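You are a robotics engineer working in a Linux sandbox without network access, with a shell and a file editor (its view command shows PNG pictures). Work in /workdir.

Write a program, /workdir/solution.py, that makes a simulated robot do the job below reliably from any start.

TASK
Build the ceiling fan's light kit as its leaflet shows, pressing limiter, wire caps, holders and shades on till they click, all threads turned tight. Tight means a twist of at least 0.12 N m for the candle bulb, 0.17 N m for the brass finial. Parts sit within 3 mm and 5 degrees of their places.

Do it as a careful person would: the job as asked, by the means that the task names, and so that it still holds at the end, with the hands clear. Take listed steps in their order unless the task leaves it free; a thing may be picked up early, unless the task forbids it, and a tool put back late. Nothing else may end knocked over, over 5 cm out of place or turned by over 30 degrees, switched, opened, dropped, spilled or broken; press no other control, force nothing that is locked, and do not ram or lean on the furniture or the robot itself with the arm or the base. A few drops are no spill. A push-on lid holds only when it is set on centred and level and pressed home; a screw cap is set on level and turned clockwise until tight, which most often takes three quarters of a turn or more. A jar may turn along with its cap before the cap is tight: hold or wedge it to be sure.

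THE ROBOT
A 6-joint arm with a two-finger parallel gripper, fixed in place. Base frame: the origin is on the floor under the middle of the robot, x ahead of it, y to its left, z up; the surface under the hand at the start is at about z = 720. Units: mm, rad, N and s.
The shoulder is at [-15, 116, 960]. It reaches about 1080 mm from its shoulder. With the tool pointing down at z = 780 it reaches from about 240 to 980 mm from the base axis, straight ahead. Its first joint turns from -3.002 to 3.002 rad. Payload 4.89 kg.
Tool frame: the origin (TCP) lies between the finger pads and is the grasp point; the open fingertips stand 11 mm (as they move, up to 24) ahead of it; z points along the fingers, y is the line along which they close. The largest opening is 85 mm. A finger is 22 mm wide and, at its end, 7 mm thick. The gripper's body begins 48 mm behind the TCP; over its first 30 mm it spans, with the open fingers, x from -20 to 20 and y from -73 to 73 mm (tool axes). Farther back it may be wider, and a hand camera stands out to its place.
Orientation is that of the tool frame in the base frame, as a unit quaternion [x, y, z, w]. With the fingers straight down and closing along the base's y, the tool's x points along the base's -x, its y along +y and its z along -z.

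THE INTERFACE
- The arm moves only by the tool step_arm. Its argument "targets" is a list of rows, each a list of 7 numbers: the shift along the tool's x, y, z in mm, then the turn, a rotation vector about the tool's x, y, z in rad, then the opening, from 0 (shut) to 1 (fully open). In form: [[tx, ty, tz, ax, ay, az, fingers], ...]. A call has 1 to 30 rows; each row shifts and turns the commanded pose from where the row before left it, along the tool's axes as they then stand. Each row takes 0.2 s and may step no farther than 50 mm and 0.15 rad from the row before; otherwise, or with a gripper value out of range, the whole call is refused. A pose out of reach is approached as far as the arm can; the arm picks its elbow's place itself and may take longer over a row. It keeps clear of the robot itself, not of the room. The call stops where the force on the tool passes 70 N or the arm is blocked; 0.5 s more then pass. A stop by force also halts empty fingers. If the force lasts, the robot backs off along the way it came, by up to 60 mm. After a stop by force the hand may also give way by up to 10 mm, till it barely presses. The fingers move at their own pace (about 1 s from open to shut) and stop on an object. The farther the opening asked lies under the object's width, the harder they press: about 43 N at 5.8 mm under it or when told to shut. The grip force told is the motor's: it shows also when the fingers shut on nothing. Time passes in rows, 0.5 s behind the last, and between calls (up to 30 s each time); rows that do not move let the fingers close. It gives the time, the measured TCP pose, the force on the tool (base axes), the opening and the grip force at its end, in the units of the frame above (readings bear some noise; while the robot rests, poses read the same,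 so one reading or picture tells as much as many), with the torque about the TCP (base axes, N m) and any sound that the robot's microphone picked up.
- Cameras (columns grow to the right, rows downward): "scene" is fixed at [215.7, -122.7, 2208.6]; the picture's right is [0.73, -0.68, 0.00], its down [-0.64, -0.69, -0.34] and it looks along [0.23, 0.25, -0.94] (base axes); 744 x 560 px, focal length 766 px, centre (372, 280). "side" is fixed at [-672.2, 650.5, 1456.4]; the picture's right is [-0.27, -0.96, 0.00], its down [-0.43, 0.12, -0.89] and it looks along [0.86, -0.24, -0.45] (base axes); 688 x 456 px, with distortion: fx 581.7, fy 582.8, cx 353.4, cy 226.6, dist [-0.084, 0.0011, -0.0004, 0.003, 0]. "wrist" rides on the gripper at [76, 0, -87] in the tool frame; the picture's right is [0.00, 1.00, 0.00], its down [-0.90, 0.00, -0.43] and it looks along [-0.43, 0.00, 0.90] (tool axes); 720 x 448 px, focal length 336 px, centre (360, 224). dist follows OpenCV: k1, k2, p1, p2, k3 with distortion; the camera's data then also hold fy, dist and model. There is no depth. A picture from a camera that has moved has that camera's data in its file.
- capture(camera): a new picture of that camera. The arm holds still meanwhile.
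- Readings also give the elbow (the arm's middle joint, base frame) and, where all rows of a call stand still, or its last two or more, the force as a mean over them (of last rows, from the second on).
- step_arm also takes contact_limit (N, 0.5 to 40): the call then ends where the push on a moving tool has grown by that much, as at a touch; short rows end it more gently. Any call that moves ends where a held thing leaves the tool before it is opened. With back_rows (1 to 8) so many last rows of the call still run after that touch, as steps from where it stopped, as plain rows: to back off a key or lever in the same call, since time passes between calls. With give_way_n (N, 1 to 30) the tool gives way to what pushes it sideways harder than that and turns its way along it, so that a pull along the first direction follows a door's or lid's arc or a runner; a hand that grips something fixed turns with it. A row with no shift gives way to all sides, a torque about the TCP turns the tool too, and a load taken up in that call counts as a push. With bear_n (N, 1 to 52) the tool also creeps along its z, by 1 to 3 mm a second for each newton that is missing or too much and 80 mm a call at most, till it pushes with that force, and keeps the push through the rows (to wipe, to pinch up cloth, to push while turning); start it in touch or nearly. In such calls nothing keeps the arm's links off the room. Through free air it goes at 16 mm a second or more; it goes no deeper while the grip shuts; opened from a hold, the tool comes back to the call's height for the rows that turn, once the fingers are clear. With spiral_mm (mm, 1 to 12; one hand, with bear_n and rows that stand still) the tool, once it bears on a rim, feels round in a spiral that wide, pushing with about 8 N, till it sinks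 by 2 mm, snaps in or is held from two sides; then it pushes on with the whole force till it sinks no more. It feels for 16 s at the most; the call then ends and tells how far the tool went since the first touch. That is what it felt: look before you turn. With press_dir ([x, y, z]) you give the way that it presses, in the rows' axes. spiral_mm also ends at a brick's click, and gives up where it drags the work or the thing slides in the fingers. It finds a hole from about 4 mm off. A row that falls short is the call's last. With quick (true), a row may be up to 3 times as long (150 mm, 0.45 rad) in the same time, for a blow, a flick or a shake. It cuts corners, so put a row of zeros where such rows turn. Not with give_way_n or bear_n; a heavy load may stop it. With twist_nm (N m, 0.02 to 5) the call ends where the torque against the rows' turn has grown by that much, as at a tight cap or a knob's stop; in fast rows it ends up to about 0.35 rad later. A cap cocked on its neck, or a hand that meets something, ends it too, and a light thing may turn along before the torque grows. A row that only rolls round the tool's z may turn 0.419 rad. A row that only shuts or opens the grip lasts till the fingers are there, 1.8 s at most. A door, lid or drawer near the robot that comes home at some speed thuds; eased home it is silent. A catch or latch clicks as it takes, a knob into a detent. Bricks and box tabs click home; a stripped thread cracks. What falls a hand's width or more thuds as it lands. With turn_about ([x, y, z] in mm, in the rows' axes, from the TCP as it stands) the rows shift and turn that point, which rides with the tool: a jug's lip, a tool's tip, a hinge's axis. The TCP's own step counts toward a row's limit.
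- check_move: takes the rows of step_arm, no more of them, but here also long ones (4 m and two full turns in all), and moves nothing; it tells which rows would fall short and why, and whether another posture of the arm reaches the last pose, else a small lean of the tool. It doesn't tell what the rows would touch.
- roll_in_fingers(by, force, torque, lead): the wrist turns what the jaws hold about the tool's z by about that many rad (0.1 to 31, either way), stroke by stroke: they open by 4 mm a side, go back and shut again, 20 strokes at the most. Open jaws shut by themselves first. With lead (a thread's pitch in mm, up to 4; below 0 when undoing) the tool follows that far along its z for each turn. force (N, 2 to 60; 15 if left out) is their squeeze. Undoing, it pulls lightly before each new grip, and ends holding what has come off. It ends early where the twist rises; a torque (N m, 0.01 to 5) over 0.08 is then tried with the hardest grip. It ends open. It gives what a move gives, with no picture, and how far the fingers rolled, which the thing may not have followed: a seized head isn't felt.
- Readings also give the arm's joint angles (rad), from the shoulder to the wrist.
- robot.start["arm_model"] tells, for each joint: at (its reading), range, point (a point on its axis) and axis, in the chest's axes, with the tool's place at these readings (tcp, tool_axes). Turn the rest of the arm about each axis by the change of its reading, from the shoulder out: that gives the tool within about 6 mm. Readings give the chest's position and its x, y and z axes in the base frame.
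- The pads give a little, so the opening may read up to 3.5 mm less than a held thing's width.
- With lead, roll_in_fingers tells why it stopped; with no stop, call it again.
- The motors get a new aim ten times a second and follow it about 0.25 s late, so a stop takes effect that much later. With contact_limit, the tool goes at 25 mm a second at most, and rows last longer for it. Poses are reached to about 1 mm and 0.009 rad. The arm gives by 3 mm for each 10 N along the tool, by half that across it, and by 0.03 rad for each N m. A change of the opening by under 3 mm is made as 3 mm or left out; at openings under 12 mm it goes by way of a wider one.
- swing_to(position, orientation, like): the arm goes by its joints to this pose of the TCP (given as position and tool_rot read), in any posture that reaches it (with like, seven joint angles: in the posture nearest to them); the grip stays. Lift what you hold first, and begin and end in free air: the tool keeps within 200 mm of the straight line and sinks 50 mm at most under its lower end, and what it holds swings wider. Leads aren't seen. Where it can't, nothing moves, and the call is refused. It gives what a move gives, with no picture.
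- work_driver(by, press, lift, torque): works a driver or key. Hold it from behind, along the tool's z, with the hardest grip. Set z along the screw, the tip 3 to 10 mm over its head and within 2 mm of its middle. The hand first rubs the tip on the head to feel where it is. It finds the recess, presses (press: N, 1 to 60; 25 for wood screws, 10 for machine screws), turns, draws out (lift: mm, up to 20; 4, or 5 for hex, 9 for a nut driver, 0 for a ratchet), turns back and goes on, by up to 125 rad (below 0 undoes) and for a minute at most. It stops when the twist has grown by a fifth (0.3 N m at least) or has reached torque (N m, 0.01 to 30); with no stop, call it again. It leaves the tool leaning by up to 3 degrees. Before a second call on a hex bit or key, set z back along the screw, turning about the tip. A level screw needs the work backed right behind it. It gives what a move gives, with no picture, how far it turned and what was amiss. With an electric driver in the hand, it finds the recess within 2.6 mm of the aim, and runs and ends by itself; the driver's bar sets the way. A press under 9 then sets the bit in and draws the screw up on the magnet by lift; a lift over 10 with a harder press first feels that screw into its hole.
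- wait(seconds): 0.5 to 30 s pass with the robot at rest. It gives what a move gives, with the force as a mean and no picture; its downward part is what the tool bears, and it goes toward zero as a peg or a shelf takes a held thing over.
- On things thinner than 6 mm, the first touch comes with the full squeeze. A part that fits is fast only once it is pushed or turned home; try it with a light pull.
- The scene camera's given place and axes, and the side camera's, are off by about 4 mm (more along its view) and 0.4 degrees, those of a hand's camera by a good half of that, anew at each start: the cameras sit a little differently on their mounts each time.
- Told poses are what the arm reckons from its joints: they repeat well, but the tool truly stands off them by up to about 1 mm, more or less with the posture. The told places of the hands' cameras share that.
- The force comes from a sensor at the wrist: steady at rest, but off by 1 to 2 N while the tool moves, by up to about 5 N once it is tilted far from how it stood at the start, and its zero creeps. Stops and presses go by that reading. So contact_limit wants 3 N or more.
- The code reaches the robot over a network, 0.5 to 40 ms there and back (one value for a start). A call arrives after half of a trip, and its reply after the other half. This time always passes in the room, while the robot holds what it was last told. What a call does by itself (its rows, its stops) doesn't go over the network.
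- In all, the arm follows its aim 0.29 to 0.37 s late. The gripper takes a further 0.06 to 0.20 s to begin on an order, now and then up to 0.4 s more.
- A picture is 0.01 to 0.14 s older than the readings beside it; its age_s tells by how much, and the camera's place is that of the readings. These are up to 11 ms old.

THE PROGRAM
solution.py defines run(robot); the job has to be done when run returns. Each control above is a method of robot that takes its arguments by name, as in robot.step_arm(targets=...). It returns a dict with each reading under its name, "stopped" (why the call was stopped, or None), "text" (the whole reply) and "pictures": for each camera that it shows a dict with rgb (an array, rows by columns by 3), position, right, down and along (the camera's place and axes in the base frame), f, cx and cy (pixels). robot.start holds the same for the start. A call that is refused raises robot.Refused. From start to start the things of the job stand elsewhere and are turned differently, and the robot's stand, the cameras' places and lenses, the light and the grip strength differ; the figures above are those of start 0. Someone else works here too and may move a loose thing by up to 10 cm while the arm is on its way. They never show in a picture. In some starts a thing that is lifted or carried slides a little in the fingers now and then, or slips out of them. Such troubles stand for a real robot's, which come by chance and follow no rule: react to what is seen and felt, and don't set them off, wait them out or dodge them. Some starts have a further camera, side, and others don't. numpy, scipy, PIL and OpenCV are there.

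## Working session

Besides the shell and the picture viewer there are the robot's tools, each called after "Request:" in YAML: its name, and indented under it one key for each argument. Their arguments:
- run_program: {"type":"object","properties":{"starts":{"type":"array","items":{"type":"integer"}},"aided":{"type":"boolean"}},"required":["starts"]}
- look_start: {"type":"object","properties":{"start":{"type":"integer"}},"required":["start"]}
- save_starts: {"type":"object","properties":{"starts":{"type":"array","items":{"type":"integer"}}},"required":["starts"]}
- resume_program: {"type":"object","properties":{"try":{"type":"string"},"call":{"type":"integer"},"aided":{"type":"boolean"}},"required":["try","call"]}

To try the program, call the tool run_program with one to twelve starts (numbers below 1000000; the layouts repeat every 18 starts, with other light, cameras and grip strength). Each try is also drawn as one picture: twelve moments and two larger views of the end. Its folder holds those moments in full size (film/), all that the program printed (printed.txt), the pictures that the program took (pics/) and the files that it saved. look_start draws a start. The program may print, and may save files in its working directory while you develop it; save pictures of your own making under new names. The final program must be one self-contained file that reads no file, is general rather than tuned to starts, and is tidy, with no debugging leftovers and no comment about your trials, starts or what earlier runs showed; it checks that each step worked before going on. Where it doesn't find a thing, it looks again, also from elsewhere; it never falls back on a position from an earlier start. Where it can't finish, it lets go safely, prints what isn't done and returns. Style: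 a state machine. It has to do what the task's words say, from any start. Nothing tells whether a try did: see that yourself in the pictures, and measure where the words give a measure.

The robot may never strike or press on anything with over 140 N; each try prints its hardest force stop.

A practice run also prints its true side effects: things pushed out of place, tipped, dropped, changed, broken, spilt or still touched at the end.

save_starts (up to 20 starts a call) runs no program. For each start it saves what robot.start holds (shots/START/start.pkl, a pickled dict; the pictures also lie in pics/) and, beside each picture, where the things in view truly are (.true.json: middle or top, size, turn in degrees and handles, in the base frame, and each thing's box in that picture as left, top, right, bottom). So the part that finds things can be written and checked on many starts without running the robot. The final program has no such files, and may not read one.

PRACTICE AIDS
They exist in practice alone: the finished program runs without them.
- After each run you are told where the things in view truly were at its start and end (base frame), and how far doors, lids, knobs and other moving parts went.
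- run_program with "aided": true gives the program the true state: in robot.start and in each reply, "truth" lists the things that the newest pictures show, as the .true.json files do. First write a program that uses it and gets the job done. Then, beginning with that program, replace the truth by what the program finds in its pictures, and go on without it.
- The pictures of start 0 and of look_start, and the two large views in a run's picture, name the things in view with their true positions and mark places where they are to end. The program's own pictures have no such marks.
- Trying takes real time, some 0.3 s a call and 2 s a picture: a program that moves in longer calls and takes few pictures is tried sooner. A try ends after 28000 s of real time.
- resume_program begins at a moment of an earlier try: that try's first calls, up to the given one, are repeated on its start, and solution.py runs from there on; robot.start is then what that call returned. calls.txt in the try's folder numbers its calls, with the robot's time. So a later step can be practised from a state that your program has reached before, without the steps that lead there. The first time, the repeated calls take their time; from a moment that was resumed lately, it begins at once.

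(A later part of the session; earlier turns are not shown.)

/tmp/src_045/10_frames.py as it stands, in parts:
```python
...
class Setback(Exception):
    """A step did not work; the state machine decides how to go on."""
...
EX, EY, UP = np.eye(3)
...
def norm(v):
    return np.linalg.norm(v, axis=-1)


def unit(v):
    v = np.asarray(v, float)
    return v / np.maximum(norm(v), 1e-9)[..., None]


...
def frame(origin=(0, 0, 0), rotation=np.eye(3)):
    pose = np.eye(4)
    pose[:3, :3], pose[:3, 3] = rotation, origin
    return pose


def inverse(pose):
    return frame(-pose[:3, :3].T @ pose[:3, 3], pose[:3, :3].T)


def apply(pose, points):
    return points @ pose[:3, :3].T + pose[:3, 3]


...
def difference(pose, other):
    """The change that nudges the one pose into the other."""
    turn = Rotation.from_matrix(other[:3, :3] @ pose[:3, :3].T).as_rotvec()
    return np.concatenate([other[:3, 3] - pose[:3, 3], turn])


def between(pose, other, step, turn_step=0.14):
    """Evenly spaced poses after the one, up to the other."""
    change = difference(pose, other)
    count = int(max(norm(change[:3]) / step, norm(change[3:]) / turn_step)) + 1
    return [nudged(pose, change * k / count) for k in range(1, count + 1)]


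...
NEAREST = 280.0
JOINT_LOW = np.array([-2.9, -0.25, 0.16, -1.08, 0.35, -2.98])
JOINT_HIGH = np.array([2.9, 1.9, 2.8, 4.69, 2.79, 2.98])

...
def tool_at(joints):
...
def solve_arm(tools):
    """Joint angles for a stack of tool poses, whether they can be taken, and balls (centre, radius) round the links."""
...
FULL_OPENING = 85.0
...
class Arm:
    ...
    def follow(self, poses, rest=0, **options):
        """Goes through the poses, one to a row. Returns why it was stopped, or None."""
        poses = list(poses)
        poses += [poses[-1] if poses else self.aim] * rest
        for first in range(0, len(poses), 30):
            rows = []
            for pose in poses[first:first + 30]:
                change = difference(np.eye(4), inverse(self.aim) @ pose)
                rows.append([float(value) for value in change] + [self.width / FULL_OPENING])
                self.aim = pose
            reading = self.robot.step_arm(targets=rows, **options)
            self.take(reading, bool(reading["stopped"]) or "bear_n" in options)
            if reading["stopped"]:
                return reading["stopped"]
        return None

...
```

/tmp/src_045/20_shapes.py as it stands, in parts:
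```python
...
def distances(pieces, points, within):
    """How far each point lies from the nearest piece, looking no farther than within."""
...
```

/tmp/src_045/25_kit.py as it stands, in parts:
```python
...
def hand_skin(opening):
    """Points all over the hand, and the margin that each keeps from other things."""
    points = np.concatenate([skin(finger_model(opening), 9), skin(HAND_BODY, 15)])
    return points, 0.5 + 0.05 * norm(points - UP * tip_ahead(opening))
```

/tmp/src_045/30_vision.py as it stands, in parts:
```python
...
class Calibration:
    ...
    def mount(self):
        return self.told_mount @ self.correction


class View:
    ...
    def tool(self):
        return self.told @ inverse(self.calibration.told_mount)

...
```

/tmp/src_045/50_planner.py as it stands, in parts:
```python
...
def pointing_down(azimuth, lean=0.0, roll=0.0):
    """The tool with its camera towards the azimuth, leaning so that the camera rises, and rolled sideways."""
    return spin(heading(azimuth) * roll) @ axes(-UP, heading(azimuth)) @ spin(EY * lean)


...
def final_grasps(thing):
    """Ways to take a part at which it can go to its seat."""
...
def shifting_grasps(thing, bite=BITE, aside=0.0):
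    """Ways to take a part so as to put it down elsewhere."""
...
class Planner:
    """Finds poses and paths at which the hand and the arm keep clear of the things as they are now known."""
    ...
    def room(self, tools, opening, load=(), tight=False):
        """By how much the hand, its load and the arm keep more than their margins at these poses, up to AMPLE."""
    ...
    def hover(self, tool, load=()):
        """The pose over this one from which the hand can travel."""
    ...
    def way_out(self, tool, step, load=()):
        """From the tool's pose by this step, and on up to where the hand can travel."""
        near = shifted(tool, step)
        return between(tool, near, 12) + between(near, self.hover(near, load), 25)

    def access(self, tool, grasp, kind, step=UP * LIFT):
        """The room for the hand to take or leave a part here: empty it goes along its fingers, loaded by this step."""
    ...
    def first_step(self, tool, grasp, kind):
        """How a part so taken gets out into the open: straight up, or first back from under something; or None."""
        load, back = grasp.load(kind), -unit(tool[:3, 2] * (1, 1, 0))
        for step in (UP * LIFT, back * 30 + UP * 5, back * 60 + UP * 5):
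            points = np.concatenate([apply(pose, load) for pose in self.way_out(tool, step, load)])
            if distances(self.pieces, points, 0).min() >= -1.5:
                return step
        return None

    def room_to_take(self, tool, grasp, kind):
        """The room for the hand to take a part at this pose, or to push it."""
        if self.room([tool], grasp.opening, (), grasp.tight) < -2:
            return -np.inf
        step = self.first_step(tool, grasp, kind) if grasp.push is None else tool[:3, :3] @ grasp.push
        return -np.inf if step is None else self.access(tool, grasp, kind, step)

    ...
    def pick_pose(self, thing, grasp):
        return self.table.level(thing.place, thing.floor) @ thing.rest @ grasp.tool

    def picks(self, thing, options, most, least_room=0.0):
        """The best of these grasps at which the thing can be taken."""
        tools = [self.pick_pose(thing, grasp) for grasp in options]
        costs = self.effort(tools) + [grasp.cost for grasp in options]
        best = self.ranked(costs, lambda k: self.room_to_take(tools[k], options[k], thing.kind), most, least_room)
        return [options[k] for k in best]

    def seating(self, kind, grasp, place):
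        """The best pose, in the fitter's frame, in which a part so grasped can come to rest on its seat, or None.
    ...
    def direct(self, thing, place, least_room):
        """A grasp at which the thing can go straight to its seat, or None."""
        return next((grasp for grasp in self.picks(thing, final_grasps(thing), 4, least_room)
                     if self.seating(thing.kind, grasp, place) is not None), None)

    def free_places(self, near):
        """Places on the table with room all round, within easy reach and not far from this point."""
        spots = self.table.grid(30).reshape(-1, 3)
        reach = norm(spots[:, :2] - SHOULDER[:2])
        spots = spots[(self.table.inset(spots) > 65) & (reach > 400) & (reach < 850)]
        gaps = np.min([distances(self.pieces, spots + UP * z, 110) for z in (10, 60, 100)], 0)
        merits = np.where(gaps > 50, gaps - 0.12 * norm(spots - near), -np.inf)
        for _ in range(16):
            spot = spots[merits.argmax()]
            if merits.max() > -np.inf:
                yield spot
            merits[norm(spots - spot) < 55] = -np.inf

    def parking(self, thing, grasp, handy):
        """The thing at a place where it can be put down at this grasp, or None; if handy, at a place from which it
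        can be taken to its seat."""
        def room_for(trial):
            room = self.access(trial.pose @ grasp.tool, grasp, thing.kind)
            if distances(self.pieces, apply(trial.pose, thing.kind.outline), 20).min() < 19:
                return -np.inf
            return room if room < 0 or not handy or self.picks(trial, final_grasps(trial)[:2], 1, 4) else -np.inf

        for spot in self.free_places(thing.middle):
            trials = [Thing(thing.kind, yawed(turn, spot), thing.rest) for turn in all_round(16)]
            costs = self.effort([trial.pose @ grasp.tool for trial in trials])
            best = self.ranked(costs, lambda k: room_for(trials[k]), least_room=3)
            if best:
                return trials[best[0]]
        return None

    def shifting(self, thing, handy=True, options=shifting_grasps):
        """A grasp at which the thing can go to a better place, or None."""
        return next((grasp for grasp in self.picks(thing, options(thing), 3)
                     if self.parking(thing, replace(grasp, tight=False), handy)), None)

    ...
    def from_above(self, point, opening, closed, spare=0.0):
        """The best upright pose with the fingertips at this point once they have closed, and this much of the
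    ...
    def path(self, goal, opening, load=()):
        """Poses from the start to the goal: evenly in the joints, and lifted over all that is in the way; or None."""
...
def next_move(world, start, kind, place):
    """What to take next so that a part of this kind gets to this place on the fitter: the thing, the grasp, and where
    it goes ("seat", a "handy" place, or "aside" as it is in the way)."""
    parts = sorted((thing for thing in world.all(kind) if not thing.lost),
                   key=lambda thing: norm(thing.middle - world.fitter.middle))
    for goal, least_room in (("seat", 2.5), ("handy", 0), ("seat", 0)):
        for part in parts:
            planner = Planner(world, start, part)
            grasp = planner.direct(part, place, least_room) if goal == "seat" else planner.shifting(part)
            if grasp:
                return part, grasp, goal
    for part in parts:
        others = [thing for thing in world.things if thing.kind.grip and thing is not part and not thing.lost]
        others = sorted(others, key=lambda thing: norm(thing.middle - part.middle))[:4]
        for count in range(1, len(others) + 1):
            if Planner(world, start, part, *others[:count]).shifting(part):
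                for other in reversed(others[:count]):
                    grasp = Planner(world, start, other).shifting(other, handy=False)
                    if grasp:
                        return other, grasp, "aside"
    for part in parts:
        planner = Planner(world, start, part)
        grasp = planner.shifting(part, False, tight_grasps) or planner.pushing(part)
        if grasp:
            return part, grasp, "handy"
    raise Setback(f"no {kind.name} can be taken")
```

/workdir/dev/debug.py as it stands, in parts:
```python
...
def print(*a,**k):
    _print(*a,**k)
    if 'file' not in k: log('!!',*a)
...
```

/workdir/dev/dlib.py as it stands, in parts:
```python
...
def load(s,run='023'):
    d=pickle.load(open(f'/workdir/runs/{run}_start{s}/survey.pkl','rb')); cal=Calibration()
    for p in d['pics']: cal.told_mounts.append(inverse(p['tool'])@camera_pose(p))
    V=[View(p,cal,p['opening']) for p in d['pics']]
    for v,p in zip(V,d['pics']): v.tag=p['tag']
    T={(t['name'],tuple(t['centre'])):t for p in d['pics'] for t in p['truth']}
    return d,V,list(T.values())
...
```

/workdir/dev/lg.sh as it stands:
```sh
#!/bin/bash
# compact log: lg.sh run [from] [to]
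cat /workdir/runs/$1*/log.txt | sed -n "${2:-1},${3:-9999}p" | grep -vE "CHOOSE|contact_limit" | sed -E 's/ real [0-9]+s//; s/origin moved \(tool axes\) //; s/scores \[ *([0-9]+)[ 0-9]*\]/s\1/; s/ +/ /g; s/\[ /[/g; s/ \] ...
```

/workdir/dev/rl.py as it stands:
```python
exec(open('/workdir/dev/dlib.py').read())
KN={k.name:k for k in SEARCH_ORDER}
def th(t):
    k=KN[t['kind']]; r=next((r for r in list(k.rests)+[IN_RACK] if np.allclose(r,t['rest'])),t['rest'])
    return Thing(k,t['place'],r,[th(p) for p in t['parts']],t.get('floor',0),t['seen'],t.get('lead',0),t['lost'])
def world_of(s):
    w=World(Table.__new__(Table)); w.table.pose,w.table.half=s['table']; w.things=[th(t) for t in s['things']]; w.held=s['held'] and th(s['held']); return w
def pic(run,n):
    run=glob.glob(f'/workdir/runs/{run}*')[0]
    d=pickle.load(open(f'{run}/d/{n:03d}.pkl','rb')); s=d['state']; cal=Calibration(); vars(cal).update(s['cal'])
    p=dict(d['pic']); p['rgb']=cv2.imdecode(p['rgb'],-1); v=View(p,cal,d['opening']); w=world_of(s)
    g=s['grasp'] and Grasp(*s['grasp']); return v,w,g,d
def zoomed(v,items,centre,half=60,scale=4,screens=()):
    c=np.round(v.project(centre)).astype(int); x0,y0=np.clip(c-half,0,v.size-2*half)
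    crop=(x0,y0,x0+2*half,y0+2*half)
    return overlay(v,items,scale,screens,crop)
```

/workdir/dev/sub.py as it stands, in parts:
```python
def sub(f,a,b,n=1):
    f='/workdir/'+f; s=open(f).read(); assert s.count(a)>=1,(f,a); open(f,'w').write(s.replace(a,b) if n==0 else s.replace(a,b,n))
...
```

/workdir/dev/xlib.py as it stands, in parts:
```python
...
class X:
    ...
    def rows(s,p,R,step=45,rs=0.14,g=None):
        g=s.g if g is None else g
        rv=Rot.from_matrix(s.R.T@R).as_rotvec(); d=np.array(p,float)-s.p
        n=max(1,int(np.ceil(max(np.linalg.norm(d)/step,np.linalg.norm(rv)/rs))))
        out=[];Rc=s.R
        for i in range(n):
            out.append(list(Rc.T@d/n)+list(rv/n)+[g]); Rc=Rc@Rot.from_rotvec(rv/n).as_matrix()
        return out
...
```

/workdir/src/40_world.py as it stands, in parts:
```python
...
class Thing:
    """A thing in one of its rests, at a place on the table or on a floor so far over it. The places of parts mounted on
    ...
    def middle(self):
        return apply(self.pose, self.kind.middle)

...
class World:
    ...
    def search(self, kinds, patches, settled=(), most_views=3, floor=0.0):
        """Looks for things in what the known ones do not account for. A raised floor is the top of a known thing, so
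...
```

```bash
cd /workdir; cat > dev/t43.py <<'E'
exec(open('/workdir/dev/dlib.py').read())
import re,collections
out=pickle.load(open('/workdir/runs/047_start0/probe.pkl','rb'))
print(out[100][1]); print(out[60][1]['text'][:900])
print(collections.Counter(re.sub(r'[-\d.]+','#',r['text'])[:130] for _,r in out).most_common(8))
E
python3 dev/t43.py | cut -c1-1500
```

```text
{'stopped': None, 'text': 'would fall short: row 29, 30 (row 29: joint 5 at its end (1 is at the shoulder); short by 4.0 mm and 0.017 rad; another posture of the arm reaches the last pose)', 'would fall short': 'row 29, 30 (row 29: joint 5 at its end (1 is at the shoulder); short by 4.0 mm and 0.017 rad; another posture of the arm reaches the last pose)', 'truth': [{'name': 'fan light fitter', 'centre': [511.0, 313.0, 791.0], 'size': [196.0, 196.0, 142.0], 'yaw': -49.0, 'tilt': 0, 'foot_top_z': [720.0, 862.0]}, {'name': 'hub cover', 'centre': [853.0, 213.0, 747.0], 'size': [94.0, 94.0, 54.0], 'yaw': 170.0, 'tilt': 0, 'foot_top_z': [720.0, 774.0], 'handles': [[853.0, 213.0, 768.0]]}, {'name': 'shade holder', 'centre': [558.0, 105.0, 730.0], 'size': [59.0, 59.0, 20.0], 'yaw': -49.0, 'tilt': 0, 'foot_top_z': [720.0, 740.0]}, {'name': 'candle bulb', 'centre': [645.0, 464.0, 738.0], 'size': [35.0, 35.0, 95.0], 'yaw': 163.0, 'tilt': 95, 'foot_top_z': [716.0, 759.0]}, {'name': 'glass shade', 'centre': [304.0, 694.0, 768.0], 'size': [108.0, 108.0, 96.0], 'yaw': -138.0, 'tilt': 0, 'foot_top_z': [720.0, 816.0], 'handles': [[273.0, 729.0, 808.0]]}, {'name': 'shade holder', 'centre': [609.0, -7.0, 730.0], 'size': [59.0, 59.0, 20.0], 'yaw': -41.0, 'tilt': 0, 'foot_top_z': [720.0, 740.0]}, {'name': 'candle bulb', 'centre': [649.0, 213.0, 738.0], 'size': [35.0, 35.0, 95.0], 'yaw': 171.0, 'tilt': 95, 'foot_top_z':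 [716.0, 759.0]}, {'name': 'glass shade', 'centre': [414.0, 591.0, 768.0], 'siz
would fall short: row 30 (row 30: joint 5 at its end (1 is at the shoulder); short by 13.0 mm and 0.087 rad; no clear posture reaches the last pose from here; it does with the tool turned by [0.244, 0.07, 0.087] rad about the base axes)
[('every row is in reach', 144), ('would fall short: row #, # (row #: joint # at its end (# is at the shoulder); short by # mm and # rad; another posture of the arm ', 21), ('would fall short: row #, # (row #: joint # at its end (# is at the shoulder); short by # mm and # rad; no clear posture reaches th', 17), ("would fall short: row #, #, #, #, #, #, #, #, # (row #: the arm would meet the robot's body; short by # mm and # rad; another post", 14), ("would fall short: row #, #, #, #, #, #, #, # (row #: the arm would meet the robot's body; short by # mm and # rad; another posture", 10), ("would fall short: row #, #, #, #, #, #, #, #, #, #, #, #, #, #, #, #, #, #, #, #, # (row #: the arm would meet the robot's body; s", 8), ("would fall short: row #, #, #, #, # (row #: the arm would meet the robot's body; short by # mm and # rad; another posture of the a", 8), ("would fall short: row #, #, #, #, #, #, #, #, #, #, #, #, #, #, #, #, #, #, #, #, #, #, #, # (row #: the arm would meet the robot'", 7)]
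```

```bash
cd /workdir; cat > dev/t43.py <<'E'
exec(open('/workdir/dev/dlib.py').read())
import re,collections
out=pickle.load(open('/workdir/runs/047_start0/probe.pkl','rb'))
def gap(tools,pts,sel):
    _,_,balls,radii=solve_arm(tools); tools=np.asarray(tools)
    P=pts@tools[:,:3,:3].transpose(0,2,1)+tools[:,None,:3,3]
    return (norm(P[:,:,None]-balls[:,None,sel])-radii[sel]).min((1,2))
pts=hand_skin(85)[0]; rows=collections.defaultdict(list); G=[]
for js,r in out:
    m=re.search(r"\(row (\d+): ([^;]*)",r['text']); k=int(m.group(1))-1 if m else None; why=m.group(2) if m else ''
    g=gap([tool_at(j) for j in js],pts,slice(0,10))
    s=' -- ' if not m else f"{js[k][4]:.2f}" if 'body' in why else ' j  ' if 'joint' in why else ' ?  '
    if m and 'body' in why and k<6: s='(%d) '%k
    rows[(js[-1][4]>2,round(js[-1][3],1))].append(s)
    if m and 'body' in why: G.append((g[k],g[k-1],js[k][3],js[k][5],js[k][4]))
    else: G.append((np.nan,g[:k].min(),js[-1][3],js[-1][5],0))
for k,v in rows.items():
    if any(x not in (' -- ',' j  ') for x in v): print(k,' '.join(v))
G=np.array(G); b=G[~np.isnan(G[:,0])]; print('gap at first refused',np.sort(b[:,0]).round()); print('least accepted gaps',np.sort(G[:,1])[:20].round())
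print(b[np.argsort(-b[:,0])[:10]])
for j in ([0.62,0.73,2.04,3.28,2.71,1.02],[0.7,0.72,1.7,3.03,2.68,0.91],[0.58,0.73,2.03,3.33,2.69,0.94]): print(gap([tool_at(np.array(j))],pts,slice(0,10)))
E
python3 dev/t43.py
```

```text
(np.True_, np.float64(-1.0)) 2.05 2.22 2.22 1.99 1.94 1.94 1.99 2.16 2.22 2.05 1.94 1.94
(np.True_, np.float64(-0.5)) 1.77 1.83 1.94 1.83 1.77 1.77 1.77 1.77 1.94 1.88 1.77 1.77
(np.True_, np.float64(0.0))  j   1.94 1.99 2.16 2.44  j    j   1.99 1.94 2.10 2.33  j  
(np.True_, np.float64(0.5))  j   2.60 2.60 2.77  j    j    j   2.66 2.60 2.66  j    j  
(np.True_, np.float64(1.0))  j   2.66 2.72 2.88  j    j    j   2.66 2.66 2.83  j    j  
(np.True_, np.float64(1.5))  j   2.60 2.66 2.83  j    j    j   2.60 2.60 2.77  j    j  
(np.True_, np.float64(2.0))  j   2.60 2.60 2.83  j    j    j   2.60 2.60 2.77 2.99  j  
(np.True_, np.float64(2.5))  j   2.60 2.60 2.83  j    j    j   2.60 2.60 2.72 2.99  j  
(np.True_, np.float64(3.0))  j   2.60 2.60 2.83  j    j    j   2.60 2.60 2.77  j    j  
(np.True_, np.float64(3.5)) 2.88 2.66 2.66 2.83  j    j   2.94 2.66 2.66 2.77  j    j  
(np.True_, np.float64(4.0)) 2.66 2.66 2.72 2.88  j   2.94 2.72 2.66 2.66 2.83  j    j  
(np.True_, np.float64(4.5)) 2.49 2.55 2.66 2.83 2.83 2.60 2.49 2.49 2.60 2.77 2.83 2.66
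gap at first refused [-43. -38. -37. -34. -34. -33. -30. -30. -26. -25. -24. -23. -22. -21. -21. -20. -20. -20. -19. -12. -12. -12. -11. -11. -10. -10.  -9.  -9.  -9.  -9.  -8.
  -8.  -8.  -7.  -7.  -7.  -5.  -5.  -4.  -4.  -3.  -3.  -3.  -2.  -1.   1.   1.   2.   2.   2.   4.   4.   4.   4.   5.   5.   5.   5.   5.   5.   5.   5.
   6.   9.   9.   9.   9.   9.   9.  10.  10.  10.  10.  10.  11.  11.  11.  11.  11.  11.  11.  11.  11.  11.  11.  12.  12.  12.  12.  13.  13.  13.  14.
  15.  16.  16.  16.  16.  16.]
least accepted gaps [-42. -38. -38. -37. -37. -37. -36. -34. -34. -34. -34. -34. -34. -33. -33. -28. -26. -26. -25. -24.]
[[16.13 21.41  2.5   1.75  2.72]
 [15.93 23.44  2.5  -1.75  2.6 ]
 [15.93 23.44  2.   -1.75  2.6 ]
 [15.93 23.44  3.   -1.75  2.6 ]
 [15.84 21.17  4.5  -2.75  2.49]
 [15.16 21.97  4.5   0.25  2.49]
 [14.02 16.96  4.   -2.75  2.66]
 [13.43 15.15  0.5  -1.75  2.6 ]
 [12.96 20.25  4.5   0.75  2.49]
 [12.65 19.4   4.    0.25  2.72]]
[0.79]
[3.36]
[2.6]
```

```bash
cd /workdir; cat > dev/t44.py <<'E'
exec(open('/workdir/dev/t43.py').read().split("pts=hand_skin")[0])
pts=hand_skin(85)[0]
print('yaw   ',np.array([.35,.6,1.0,1.57,1.9,2.1,2.2,2.3,2.4,2.45,2.5,2.6]))
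for pitch in (-0.2,0.1,0.3,0.5,0.8,1.5,2.5,3.2,3.6,4.0,4.3,4.6):
    print(pitch,np.array([gap([tool_at(np.array([0.3,0.3,1.5,pitch,y,r])) for r in np.arange(-3,3.1,0.25)],pts,slice(0,10)).min() for y in (.35,.6,1.0,1.57,1.9,2.1,2.2,2.3,2.4,2.45,2.5,2.6)]).round())
J=[]
for f in glob.glob('/workdir/runs/04[256]*/d/*.pkl')[::2]:
    d=pickle.load(open(f,'rb')); J.append(solve_arm([d['tool']])[0][0])
J=np.array(J); print(len(J)); print(np.percentile(J,[0,0.2,1,5,95,99,99.8,100],axis=0))
print((J[:,4]>2.45).mean(),(J[:,3]<0.5).mean(),(J[:,3]>4.3).mean())
E
python3 dev/t44.py; cat dev/t9.py; cat dev/mc.py
```

```text
yaw    [0.35 0.6  1.   1.57 1.9  2.1  2.2  2.3  2.4  2.45 2.5  2.6 ]
-0.2 [104.  99.  88.  12. -27. -42. -43. -43. -43. -43. -43. -41.]
0.1 [104.  99.  88.  37.   4. -11. -17. -19. -23. -26. -27. -30.]
0.3 [104.  99.  88.  53.  23.   8.   1.  -5. -12. -14. -15. -19.]
0.5 [104.  99.  88.  65.  39.  20.  12.   6.  -0.  -3.  -4. -13.]
0.8 [104.  99.  88.  65.  51.  37.  29.  17.   6.   2.  -3. -13.]
1.5 [104.  99.  88.  65.  51.  40.  30.  17.   6.   2.  -3. -13.]
2.5 [104.  99.  88.  65.  51.  40.  30.  17.   6.   2.  -3. -13.]
3.2 [104.  99.  88.  65.  51.  40.  30.  17.   6.   2.  -3. -13.]
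3.6 [104.  99.  88.  65.  51.  40.  30.  17.   6.   2.  -3. -13.]
4.0 [104.  99.  88.  65.  51.  40.  30.  17.   6.   2.  -3. -13.]
4.3 [104.  99.  88.  65.  51.  40.  30.  17.   6.   1.  -6. -18.]
4.6 [104.  99.  88.  65.  51.  30.  17.   4.  -9. -14. -19. -27.]
1524
[[-0.79 -0.24  0.17  0.75  0.6  -2.97]
 [-0.73 -0.23  0.25  0.89  0.66 -2.95]
 [-0.61 -0.15  0.33  0.98  0.7  -2.89]
 [-0.39  0.01  0.54  1.27  0.92 -2.57]
 [ 0.87  1.18  2.21  2.67  2.27  2.5 ]
 [ 1.14  1.33  2.45  3.64  2.46  2.67]
 [ 1.36  1.38  2.49  3.98  2.51  2.85]
 [ 1.5   1.44  2.58  4.04  2.69  2.97]]
0.01115485564304462 0.0 0.0
exec(open('dev/dlib.py').read())
WS=pickle.load(open('dev/worlds.pkl','rb')); KN={k.name:k for k in SEARCH_ORDER}
def world(s):
    table=Table.__new__(Table); table.pose,table.half,L=WS[s]; W=World(table); W.things=[Thing(KN[n],p,r) for n,p,r in L]; return W
def dry(W,s,brief=False):
    pose=frame((400,350,1050),pointing_down(np.pi)); log=[]; T0=time.time()
    for kind in BUILD_ORDER:
        F=W.fitter
        for place in sorted(kind.mount.places,key=lambda p:-norm(apply(F.place,p)[:2])):
            for attempt in range(5):
                t0=time.time(); stage='plan'
                try:
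                    th,g,goal=next_move(W,pose,kind,place); k=th.kind
                    P=Planner(W,pose,th); tool=P.pick_pose(th,g); r1=P.access(tool,g,k); stage='to pick'
                    Planner(W,pose).path(P.way_out(tool,-tool[:3,2]*LEAD_IN)[-1],85); pose=P.way_out(tool,UP*25,g.load(k))[-1]; W.things.remove(th); P=Planner(W,pose)
                    lean=int(round(angle_between(tool[:3,2],-UP)/DEG)); slow=lambda:'!%ds'%(time.time()-t0) if time.time()-t0>6 else ''; stage='carry'
                    if goal=='seat':
                        t2=F.place@P.seating(kind,g,place)@g.tool; r2=P.access(t2,g,kind,kind.mount.clear)
                        P.path(P.way_out(t2,UP*kind.mount.clear,g.load(kind))[-1],g.width,g.load(kind)); pose=P.way_out(t2,-t2[:3,2]*LEAD_IN)[-1]; stage='fix'
                        F.parts.append(Thing(kind,frame(place+UP*kind.mount.home))); fx=kind.fixing
                        if isinstance(fx,Snap) and not fx.held: pose=Planner(W,pose).hover(P.from_above(apply(F.place,place+UP*(kind.mount.rest+fx.top)),fx.opening,fx.opening))
                        if isinstance(fx,Thread): pose=Planner(W,pose).hover(P.from_above(apply(F.place,place+UP*(kind.mount.rest+fx.tips)),g.opening,g.width,2.0))
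                        if not brief or min(r1,r2)<1.5 or slow(): log.append(f'{kind.name[-4:]}{lean}'+(f'({r1:.0f},{r2:.0f})' if min(r1,r2)<4 else '')+slow())
                        break
                    new=P.parking(th,g,goal=='handy'); t2=new.pose@g.tool; P.path(P.way_out(t2,UP*25,g.load(k))[-1],g.width,g.load(k)); pose=P.way_out(t2,-t2[:3,2]*LEAD_IN)[-1]
                    W.things.append(new); log.append(f'[{goal[0]} {k.name[-4:]}{lean} w{g.width:.0f} r{r1:.0f} {norm(new.middle-th.middle):.0f}]'+slow())
                except Setback as e:
                    log.append(f'SETBACK {kind.name} {stage} {e} '+str([int(norm(t.middle[:2])) for t in W.all(kind)])); break
            else: log.append('SETBACK loop '+kind.name)
    print(s,round(time.time()-T0),*log,flush=True)
if __name__=='__main__':
    for s in map(int,sys.argv[1:]): dry(world(s),s,True)
# Monte Carlo: move one part by 50..100 mm, can it still be taken?
exec(open('/workdir/dev/rl.py').read())
L=pickle.load(open('dev/layouts.pkl','rb')); HOME=frame((400,350,1050),pointing_down(np.pi))
def case(seed,tight=False):
    rng=np.random.default_rng(seed); s=rng.choice(sorted(L)); w=world_of(L[s])
    kind=rng.choice([k for k in BUILD_ORDER for _ in range(k.count)]); t=rng.choice(w.all(kind))
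    for o in list(w.things):
        if o.kind in BUILD_ORDER and (BUILD_ORDER.index(o.kind)<BUILD_ORDER.index(kind) or o.kind is kind and o is not t):
            w.things.remove(o)
    for k in BUILD_ORDER[:BUILD_ORDER.index(kind)+1]:
        for p in k.mount.places[:-1 if k is kind else None]: w.fitter.parts.append(Thing(k,frame(p+UP*k.mount.home)))
    old=t.place
    if t.rest is IN_RACK: return None
    for _ in range(200):
        t.place=shifted(old@yawed(rng.uniform(-.6,.6)),heading(rng.uniform(0,7))*rng.uniform(50,100))
        pts=skin(t.pieces,3); gap=distances(w.screens(t),pts,80).min()
        if gap>6 and w.table.inset(pts).min()>10 and (gap<30 or not tight): return s,w,t,gap
if __name__=='__main__':
    a,b=map(int,sys.argv[1:3]); n=bad=0
    for seed in (range(a,b) if len(sys.argv)<5 else map(int,sys.argv[4:])):
        c=case(seed,len(sys.argv)>3 and sys.argv[3]=='t')
        if not c: continue
        s,w,t,gap=c; n+=1; t0=time.time()
        near=min((o for o in w.things if o is not t),key=lambda o:distances(o.pieces,skin(t.pieces,3),200).min())
        try: p,g,goal=next_move(w,HOME,t.kind,t.kind.mount.places[-1]); msg='aside '+p.kind.name if goal=='aside' else f'push {g.push}' if g.push is not None else 'tight' if g.tight else None
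        except Setback: bad+=1; msg='FAIL'
        if msg or time.time()-t0>20: print(seed,'layout',s,t.kind.name,msg,'gap',round(gap),near.kind.name,'r',round(norm(t.middle[:2]-SHOULDER[:2])),'%.0fs'%(time.time()-t0),flush=True)
    print(n,'cases',bad,'bad')
```

```bash
cd /workdir; nproc; cat > dev/t9.py <<'E'
# offline dry run of the planner: t9.py "code" layouts...
exec(open('/workdir/dev/rl.py').read())
L=pickle.load(open('/workdir/dev/layouts.pkl','rb'))
def dry(W,s):
    pose=frame((400,350,1050),pointing_down(np.pi)); log=[]; T0=time.time()
    def go(P,goal,*a):
        if P.path(goal,*a) is None: log.append('NOPATH')
    for kind in BUILD_ORDER:
        F=W.fitter
        for place in sorted(kind.mount.places,key=lambda p:-norm(apply(F.place,p)[:2])):
            for attempt in range(7):
                stage='plan'
                try:
                    th,g,goal=next_move(W,pose,kind,place); k=th.kind
                    P=Planner(W,pose,th); tool=P.pick_pose(th,g); r1=P.room_to_take(tool,g,k); stage='to pick'
                    go(Planner(W,pose),P.way_out(tool,-tool[:3,2]*LEAD_IN)[-1],85); pose=P.way_out(tool,UP*25,g.load(k))[-1]; W.things.remove(th); P=Planner(W,pose)
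                    stage='carry'
                    if goal=='seat':
                        t2=F.place@P.seating(kind,g,place)@g.tool; r2=P.access(t2,g,kind,UP*kind.mount.clear)
                        go(P,P.way_out(t2,UP*kind.mount.clear,g.load(kind))[-1],g.width,g.load(kind)); pose=P.way_out(t2,-t2[:3,2]*LEAD_IN)[-1]; stage='fix'
                        F.parts.append(Thing(kind,frame(place+UP*kind.mount.home))); fx=kind.fixing
                        if isinstance(fx,Snap) and not fx.held: pose=Planner(W,pose).hover(P.from_above(apply(F.place,place+UP*(kind.mount.rest+fx.top)),fx.opening,fx.opening))
                        if isinstance(fx,Thread): pose=Planner(W,pose).hover(P.from_above(apply(F.place,place+UP*(kind.mount.rest+fx.tips)),g.opening,g.width,2.0))
                        if min(r1,r2)<1.5: log.append(f'{kind.name[-4:]}({r1:.0f},{r2:.0f})')
                        break
                    new=P.parking(th,replace(g,tight=False),goal=='handy') or P.parking(th,g,False); t2=new.pose@g.tool; go(P,P.way_out(t2,UP*25,g.load(k))[-1],g.width,g.load(k)); pose=P.way_out(t2,-t2[:3,2]*LEAD_IN)[-1]
                    W.things.append(new); log.append(f'{goal[0]}-{k.name[-4:]}')
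                except Setback as e:
                    log.append(f'SETBACK {kind.name} {stage} {e}'); break
            else: log.append('LOOP '+kind.name)
    print(s,round(time.time()-T0),*log,flush=True)
if __name__=='__main__':
    exec(sys.argv[1])
    for s in map(int,sys.argv[2:]):
        if s in L: dry(world_of(L[s]),s)
E
python3 -c "
import pickle; print(sorted(pickle.load(open('dev/layouts.pkl','rb'))))"
python3 - <<'E'
import pickle,glob,re
L=pickle.load(open('/workdir/dev/layouts.pkl','rb'))
for r in sorted(glob.glob('/workdir/runs/04[56]_start*')):
    s=int(r.split('start')[-1]); fs=sorted(glob.glob(r+'/state_*.pkl'),key=lambda f:int(re.findall(r'state_(\d+)',f)[0])); L[s]=pickle.load(open(fs[0],'rb'))
pickle.dump(L,open('/workdir/dev/layouts.pkl','wb')); print(sorted(L), sorted({s%18 for s in L}))
E
export OMP_NUM_THREADS=1 OPENBLAS_NUM_THREADS=1
A="0 1 2 3 4 5 6 7 8 9 10 11 12 13 14 15 16 17"
(timeout 560 python3 dev/t9.py "pass" $A > /tmp/old.txt 2>&1 &) ; timeout 560 python3 dev/t9.py "JOINT_LOW[3]=0.6;JOINT_HIGH[3]=4.25;JOINT_HIGH[4]=2.35" $A > /tmp/new.txt 2>&1; sleep 5; cat /tmp/old.txt; echo; cat /tmp/new.txt
```

```text
2
[0, 1, 2, 3, 4, 5, 6, 7, 8, 9, 11, 12, 13, 14, 15, 16, 17]
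[0, 1, 2, 3, 4, 5, 6, 7, 8, 9, 11, 12, 13, 14, 15, 16, 17, 20, 21, 22, 24, 25, 26, 27, 28, 29, 30, 31, 32, 33, 35] [0, 1, 2, 3, 4, 5, 6, 7, 8, 9, 10, 11, 12, 13, 14, 15, 16, 17]
0 8 h- cap h- cap h-bulb h-bulb
1 8 h-iter h-nial h-lder h-bulb
2 7 h- cap h-bulb
3 8 h- cap h- cap h-bulb h-bulb
4 7 h- cap h- cap h-bulb
5 9 h- cap h- cap h-lder h-bulb
6 8 h-iter h- cap h-nial h-bulb h-bulb
7 7 h-bulb h-bulb h-bulb
8 7 h- cap h-bulb h-bulb
9 11 h-iter h- cap h- cap h-nial h-bulb h-bulb h-bulb h-bulb
11 8 h- cap h- cap h-nial h-bulb h-bulb h-bulb
12 7 h- cap h- cap h-over h-nial h-lder h-bulb
13 18 h-iter h- cap h- cap h-bulb h-bulb SETBACK bulb plan no bulb can be taken
14 7 h-iter h-nial h-lder h-bulb NOPATH h-bulb h-bulb
15 7 h- cap h-over h-bulb h-bulb
16 7 h- cap h- cap h-nial h-bulb h-bulb h-bulb
17 8 h- cap h- cap h-over h-nial h-lder

0 8 h- cap h- cap h-bulb h-bulb
1 8 h-iter h-nial h-lder bulb(3,1) h-bulb
2 7 h- cap h-bulb
3 8 h- cap h- cap h-bulb h-bulb
4 7 h- cap h- cap h-bulb
5 9 h- cap h- cap  cap(6,1) h-lder h-bulb
6 8 h-iter h- cap h-nial h-bulb h-bulb
7 7 h-bulb h-bulb h-bulb
8 7 h- cap h-bulb h-bulb
9 11 h-iter h- cap h- cap h-nial h-bulb h-bulb h-bulb h-bulb
11 8 h- cap h- cap h-nial h-bulb h-bulb h-bulb
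12 6 h- cap h- cap h-over h-nial h-lder h-bulb
13 18 h-iter h- cap h- cap h-bulb h-bulb SETBACK bulb plan no bulb can be taken
14 8 h-iter h-nial h-lder h-bulb NOPATH h-bulb h-bulb
15 7 h- cap h-over h-bulb h-bulb
16 7 h- cap h- cap h-nial h-bulb h-bulb h-bulb
17 8 h- cap h- cap h-over h-nial h-lder
```

```bash
cd /workdir; W=170 dev/lg.sh 046_start31 | grep -E "plan |LOST|!!|SEARCH|NEW|moved" | tail -62 | cut -c1-110
```

```text
c36 p17 SEARCH fitter
c36 p17 plan limiter [1084. -137.7 730.5] handy w 18 lean 39
c53 p20 plan limiter [663.7 557.6 730.5] seat w 24 lean 0
c80 p25 plan wire cap [827.3 242. 727.3] handy w 14 lean 0
c96 p28 plan wire cap [663.6 557.8 727.1] seat w 14 lean 44
c128 p35 plan wire cap [445.4 366.8 727.2] handy w 14 lean 0
c144 p38 plan wire cap [663.6 557.8 727.1] seat w 14 lean 44
c178 p45 plan cover [924.4 14.4 747.] seat w 24 lean 0
c199 p50 plan finial [507.4 126.4 732.4] seat w 24 lean 26
c251 p57 plan holder [699.8 -36.7 729.7] seat w 58 lean 0
c275 p62 plan holder [743.9 -112.9 730.] seat w 58 lean 0
c300 p68 plan holder [820.4 -169.1 729.9] seat w 58 lean 0
c324 p73 plan holder [940.3 -238.2 729.9] seat w 58 lean 0
c348 p78 plan bulb [971.1 111.8 737.4] seat w 34 lean 44
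c390 p85 plan bulb [886.1 101. 737.1] handy w 34 lean 0
c405 p88 plan bulb [896.5 70.5 737.4] seat w 34 lean 44
c451 p95 plan shade [567.6 408.7 767.9] aside w 6 lean 24
c467 p98 plan shade [557.2 367. 768.2] aside w 6 lean 24
c483 p101 plan shade [557.2 367. 768.2] aside w 6 lean 24
c499 p104 plan shade [557.2 367. 768.2] aside w 6 lean 24
c515 p107 plan shade [557.2 367. 768.2] aside w 6 lean 24
c531 p110 plan shade [557.2 367. 768.2] aside w 6 lean 24
c547 p113 plan shade [557.2 367. 768.2] aside w 6 lean 24
c563 p116 plan shade [557.2 367. 768.2] aside w 6 lean 24
c579 p119 plan shade [557.2 367. 768.2] aside w 6 lean 24
c595 p122 plan shade [557.2 367. 768.2] aside w 6 lean 24
c611 p125 plan shade [557.2 367. 768.2] aside w 6 lean 24
c627 p128 plan shade [557.2 367. 768.2] aside w 6 lean 24
c643 p131 plan shade [557.2 367. 768.2] aside w 6 lean 24
c659 p134 plan shade [557.2 367. 768.2] aside w 6 lean 24
c674 p137 plan shade [557.2 367. 768.2] aside w 6 lean 24
c690 p140 plan shade [557.2 367. 768.2] aside w 6 lean 24
c706 p143 plan shade [557.2 367. 768.2] aside w 6 lean 24
c721 p146 plan shade [557.2 367. 768.2] aside w 6 lean 24
c737 p149 plan shade [557.2 367. 768.2] aside w 6 lean 24
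c753 p152 plan shade [557.2 367. 768.2] aside w 6 lean 24
c769 p155 !! Not done: bulb, bulb, shade, shade, shade, shade
```

```bash
cd /workdir; python3 - <<'E'
exec(open('/workdir/dev/sub.py').read())
sub('src/10_frames.py','[-2.9, -0.25, 0.16, -1.08, 0.35, -2.98]','[-2.9, -0.25, 0.16, 0.6, 0.35, -2.98]')
sub('src/10_frames.py','[2.9, 1.9, 2.8, 4.69, 2.79, 2.98]','[2.9, 1.9, 2.8, 4.25, 2.35, 2.98]')
E
ls runs/046_start31/state_4*; cat > dev/t45.py <<'E'
exec(open('/workdir/dev/rl.py').read())
s=pickle.load(open('/workdir/runs/046_start31/state_467.pkl','rb')); w=world_of(s); aim=s['aim']
print([(x[0],x[1][:2],x[3]) for x in s['seats'] if x[0]=='bulb'])
place=next(x[1] for x in s['seats'] if not x[3])
print([(t.kind.name,t.middle.round()) for t in w.things])
for t in w.all(BULB):
    P=Planner(w,aim,t); print(t.middle,t.upright,t.rest is IN_RACK,t.lost)
    gs=final_grasps(t)
    print(' room',[round(P.room([P.pick_pose(t,g)],g.opening),1) for g in gs if g])
    print(' take',[round(P.room_to_take(P.pick_pose(t,g),g,BULB),1) for g in gs if g])
    gs=shifting_grasps(t); r=np.array([P.room_to_take(P.pick_pose(t,g),g,BULB) for g in gs]); print(' shifting',len(gs),np.sort(r)[-6:],P.shifting(t))
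    gs=P.picks(t,shifting_grasps(t),3); print([(g.width,g.cost,bool(P.parking(t,g,True)),bool(P.parking(t,g,False))) for g in gs])
    print(' spots',np.array(list(P.free_places(t.middle)))[:,:2].round().tolist())
E
python3 dev/t45.py; sed -n 276,292p src/50_planner.py
```

```text
runs/046_start31/state_405.pkl
runs/046_start31/state_429.pkl
runs/046_start31/state_450.pkl
runs/046_start31/state_467.pkl
runs/046_start31/state_483.pkl
runs/046_start31/state_499.pkl
[('bulb', array([-79.2, -79.2]), True), ('bulb', array([ 79.2, -79.2]), True), ('bulb', array([-79.2,  79.2]), False), ('bulb', array([79.2, 79.2]), False)]
[('leaflet', array([974., 363., 848.])), ('fitter', array([667., 199., 791.])), ('shade', array([304., 479., 769.])), ('shade', array([486., 527., 768.])), ('shade', array([426., 237., 768.])), ('rack', array([831., -36., 730.])), ('bulb', array([1094.,   78.,  738.])), ('bulb', array([769.,  15., 771.])), ('shade', array([557., 367., 768.]))]
[1094.26   77.55  737.98] False False False
 room [-inf, -inf, -inf, -inf]
 take [-inf, -inf, -inf, -inf]
 shifting 172 [-1.63 -1.63  6.    6.    6.    6.  ] None
[(10.6, np.float64(10.29645943005142), False, True), (10.6, np.float64(10.29645943005142), False, True), (10.6, np.float64(12.006882097005864), False, True)]
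 spots [[896.0, 69.0], [875.0, 133.0], [875.0, 218.0], [664.0, 515.0], [832.0, 91.0], [812.0, 282.0], [685.0, 452.0], [790.0, 345.0], [643.0, 579.0], [516.0, 706.0], [748.0, 388.0], [452.0, 728.0], [409.0, 685.0], [346.0, 664.0], [410.0, 770.0], [367.0, 728.0]]
[769.2   14.68 771.38] True True False
 room [np.float64(6.0), -inf, np.float64(6.0), np.float64(6.0), np.float64(6.0), np.float64(6.0), np.float64(6.0), np.float64(6.0), np.float64(6.0), np.float64(6.0), np.float64(6.0), np.float64(6.0), np.float64(6.0), np.float64(6.0), np.float64(6.0), np.float64(6.0), np.float64(6.0), np.float64(6.0), np.float64(6.0), np.float64(6.0), np.float64(6.0), np.float64(6.0), np.float64(6.0), np.float64(6.0)]
 take [-inf, -inf, -inf, -inf, -inf, -inf, -inf, -inf, -inf, -inf, -inf, -inf, -inf, -inf, -inf, -inf, -inf, -inf, -inf, -inf, -inf, -inf, -inf, -inf]
 shifting 168 [-inf -inf -inf -inf -inf -inf] None
[]
 spots [[896.0, 69.0], [832.0, 91.0], [875.0, 133.0], [664.0, 515.0], [875.0, 218.0], [812.0, 282.0], [685.0, 452.0], [516.0, 706.0], [643.0, 579.0], [431.0, 707.0], [748.0, 388.0], [790.0, 345.0], [346.0, 664.0], [367.0, 728.0], [410.0, 770.0], [387.0, 367.0]]
        steps = [step for step in steps if openness(step) > openness(np.zeros(3)) + 3]
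        steps.sort(key=lambda step: (not self.world.bears(shifted(thing.place, 1.2 * step), thing.floor), -openness(step)))
        return next((grasp for step in steps
                     for grasp in self.picks(thing, list(pushes(thing, step @ thing.place[:3, :3])), 1)), None)

    def from_above(self, point, opening, closed, spare=0.0):
        """The best upright pose with the fingertips at this point once they have closed, and this much of the
        wrist's roll to spare either way."""
        tools = [frame(point + UP * tip_ahead(closed), pointing_down(azimuth)) for azimuth in all_round(24)]
        rolls = solve_arm(tools)[0][:, 5]
        facing = np.array(tools)[:, :3, 0] @ unit((point - self.world.fitter.place[:3, 3]) * (1, 1, 0))
        costs = np.where(np.abs(rolls) < JOINT_HIGH[5] - spare, self.effort(tools) - facing, np.inf)
        room_of = functools.cache(lambda k: self.room([tools[k]] + self.way_out(tools[k], UP * LIFT), opening))
        best = self.ranked(costs, room_of) or self.ranked(costs, room_of, least_room=-2.5)
        if not best:
            raise Setback("there is no room for the hand")
        return tools[best[0]]
```

```bash
cd /workdir; sed -n 1,30p src/10_frames.py; python3 - <<'E'
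exec(open('/workdir/dev/sub.py').read())
P='src/50_planner.py'
sub(P,'''        load, back = grasp.load(kind), -unit(tool[:3, 2] * (1, 1, 0))
''','''        load, back = grasp.load(kind), -unit(tool[:3, 2] * (1, 1, 0))
        showing = load[distances(self.pieces, apply(tool, load), 0) > -1.5]
''')
sub(P,'''[apply(pose, load) for pose in self.way_out(tool, step, load)]''','''[apply(pose, showing) for pose in self.way_out(tool, step, load)]''')
sub(P,'''    def free_places(self, near):
        """Places on the table with room all round, within easy reach and not far from this point."""''','''    def free_places(self, point, distance):
        """Places on the table with room all round, within easy reach and about so far from this point."""''')
sub(P,'''gaps - 0.12 * norm(spots - near)''','''gaps - 0.12 * np.abs(norm(spots - point) - distance)''')
sub(P,'''        """The thing at a place where it can be put down at this grasp, or None; if handy, at a place from which it
        can be taken to its seat."""''','''        """The thing at a place where it can be put down at this grasp, or None. A handy place is one from which it
        can be taken to its seat; any other is to be well away from where it is."""''')
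sub(P,'''self.free_places(thing.middle)''','''self.free_places(thing.middle, 0 if handy else 350)''')
between(P,'''    for goal, least_room in (("seat", 2.5)''','''    for part in parts:
        planner = Planner(world, start, part)
        grasp = planner.shifting(part, False, tight''','''    for goal, strict in itertools.chain.from_iterable([("seat", strict), ("handy", strict)] for strict in (True, False)):
        for part in parts:
            planner = Planner(world, start, part)
            grasp = planner.direct(part, place, 2.5 * strict) if goal == "seat" else planner.shifting(part, strict)
            if grasp:
                return part, grasp, goal
    for part in parts:
        others = [thing for thing in world.things if thing.kind.grip and thing is not part and not thing.lost]
        others = sorted(others, key=lambda thing: norm(thing.middle - part.middle))[:4]
        for count in range(1, len(others) + 1):
            if Planner(world, start, part, *others[:count]).shifting(part, False):
                for other in reversed(others[:count]):
                    grasp = Planner(world, start, other).shifting(other, False)
                    if grasp:
                        return other, grasp, "aside"
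''')
sub(P,'''    for goal, strict in itertools.chain.from_iterable([("seat", strict), ("handy", strict)] for strict in (True, False)):''','''    for strict, goal in itertools.product((True, False), ("seat", "handy")):''')
sub(P,'''def shifting(self, thing, handy=True, options''','''def shifting(self, thing, handy, options''')
F='src/10_frames.py'
between(F,'''            rows = []
            for pose in poses[first''','''            reading = self.robot.step_arm''','''            stretch = [self.aim] + poses[first:first + 30]
            steps = np.array([difference(np.eye(4), inverse(a) @ b) for a, b in zip(stretch, stretch[1:])])
            rows = [step + [self.width / FULL_OPENING] for step in steps.tolist()]
            if norm(steps[:, :3]).sum() > 25 and self.robot.check_move(targets=rows).get("would fall short"):
                raise Setback("the arm cannot follow the path")
            self.aim = stretch[-1]
''')
E
sed -i 's/P.shifting(t))/P.shifting(t,True))/; s/P.free_places(t.middle)/P.free_places(t.middle,0)/' dev/t45.py
cat > dev/t46.py <<'E'
exec(open('/workdir/dev/t9.py').read().split("if __name__")[0])
_p=Planner.path
def path(self,goal,opening,load=()):
    r=_p(self,goal,opening,load)
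    if r is None:
        print('NOPATH',self.start[:3,3],self.joints,'->',goal[:3,3],solve_arm([goal])[:2],self.room([self.start],opening,load),self.room([goal],opening,load),len(load))
        _r=Planner.room
        def room(s,tools,*a):
            j,ok,_,_=solve_arm(tools); print('   ',len(tools),'bad',np.nonzero(~ok)[0][:3],j[~ok][:1],[round(_r(s,[t],*a)) for t in np.array(tools)[ok] if _r(s,[t],*a)<0]); return _r(s,tools,*a)
        Planner.room=room; _p(self,goal,opening,load); Planner.room=_r
    return r
Planner.path=path
for s in map(int,sys.argv[1:]): dry(world_of(L[s]),s)
E
export OMP_NUM_THREADS=1 OPENBLAS_NUM_THREADS=1; python3 dev/t46.py 13 14 > /tmp/a.txt 2>&1 & python3 dev/t46.py 20 21 22 24 25 26 27 28 29 30 31 32 33 35; wait; cat /tmp/a.txt
```

```text
"""Builds the light kit of a ceiling fan in the order of its leaflet.

All things are found and measured with the wrist camera, by fitting shape models to the edges in its
pictures. Lengths are in mm, angles in rad, and poses are 4 x 4 matrices in the base frame.
"""
import functools
import itertools
from dataclasses import dataclass, field, replace

import cv2
import numpy as np
from scipy import ndimage
from scipy.spatial.transform import Rotation


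class Setback(Exception):
    """A step did not work; the state machine decides how to go on."""


# ---------------------------------------------------------------------------------------------- frames

EX, EY, UP = np.eye(3)
DEG = np.pi / 180


def norm(v):
    return np.linalg.norm(v, axis=-1)


def unit(v):
20 7 h- cap h-bulb
21 7 h- cap h- cap h-bulb h-bulb
22 6 h- cap h- cap h-bulb
24 8 h-iter h- cap h-nial h-bulb h-bulb
25 7 h-bulb h-bulb h-bulb
26 7 h- cap h-bulb h-bulb
27 11 h-iter h- cap h- cap h-nial h-bulb h-bulb h-bulb h-bulb
28 9 h-iter h- cap h- cap h-lder h-bulb h-bulb
29 9 h- cap h- cap h-nial h-bulb h-bulb h-bulb
30 10 h- cap h- cap h-over h-nial h-lder h-bulb h-bulb
31 14 h-iter h- cap h- cap h-bulb h-bulb
32 12 h-iter h-nial h-lder h-bulb h-bulb h-bulb
33 8 h- cap h-over h-bulb h-bulb
35 14 h- cap h- cap h-over h-nial a-bulb h-lder h-bulb
13 10 h-iter h- cap h- cap h-bulb h-bulb
NOPATH [1017.43   37.3   809.87] [-0.09  1.37  0.24  1.79  1.61 -1.37] -> [892.84  29.05 946.19] (array([[-0.12,  1.11,  0.33,  1.25,  1.59,  1.45]]), array([ True])) 5.999999999999999 5.999999999999999 92
    38 bad [2 3 4] [[-0.1   1.35  0.16  1.65  1.61 -1.07]] []
    40 bad [0 1] [[-0.09  1.4   0.05  1.63  1.61 -1.37]] []
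    38 bad [0 1] [[-0.09  1.4   0.05  1.63  1.61 -1.37]] []
    39 bad [0 1] [[-0.09  1.42  0.    1.6   1.61 -1.37]] []
    38 bad [0] [[-0.09  1.38  0.11  1.67  1.61 -1.37]] []
    39 bad [0 1] [[-0.09  1.42  0.    1.6   1.61 -1.37]] []
    45 bad [0] [[-0.09  1.41  0.    1.59  1.61 -1.37]] []
14 9 h-iter h-nial h-lder h-bulb NOPATH h-bulb h-bulb
```

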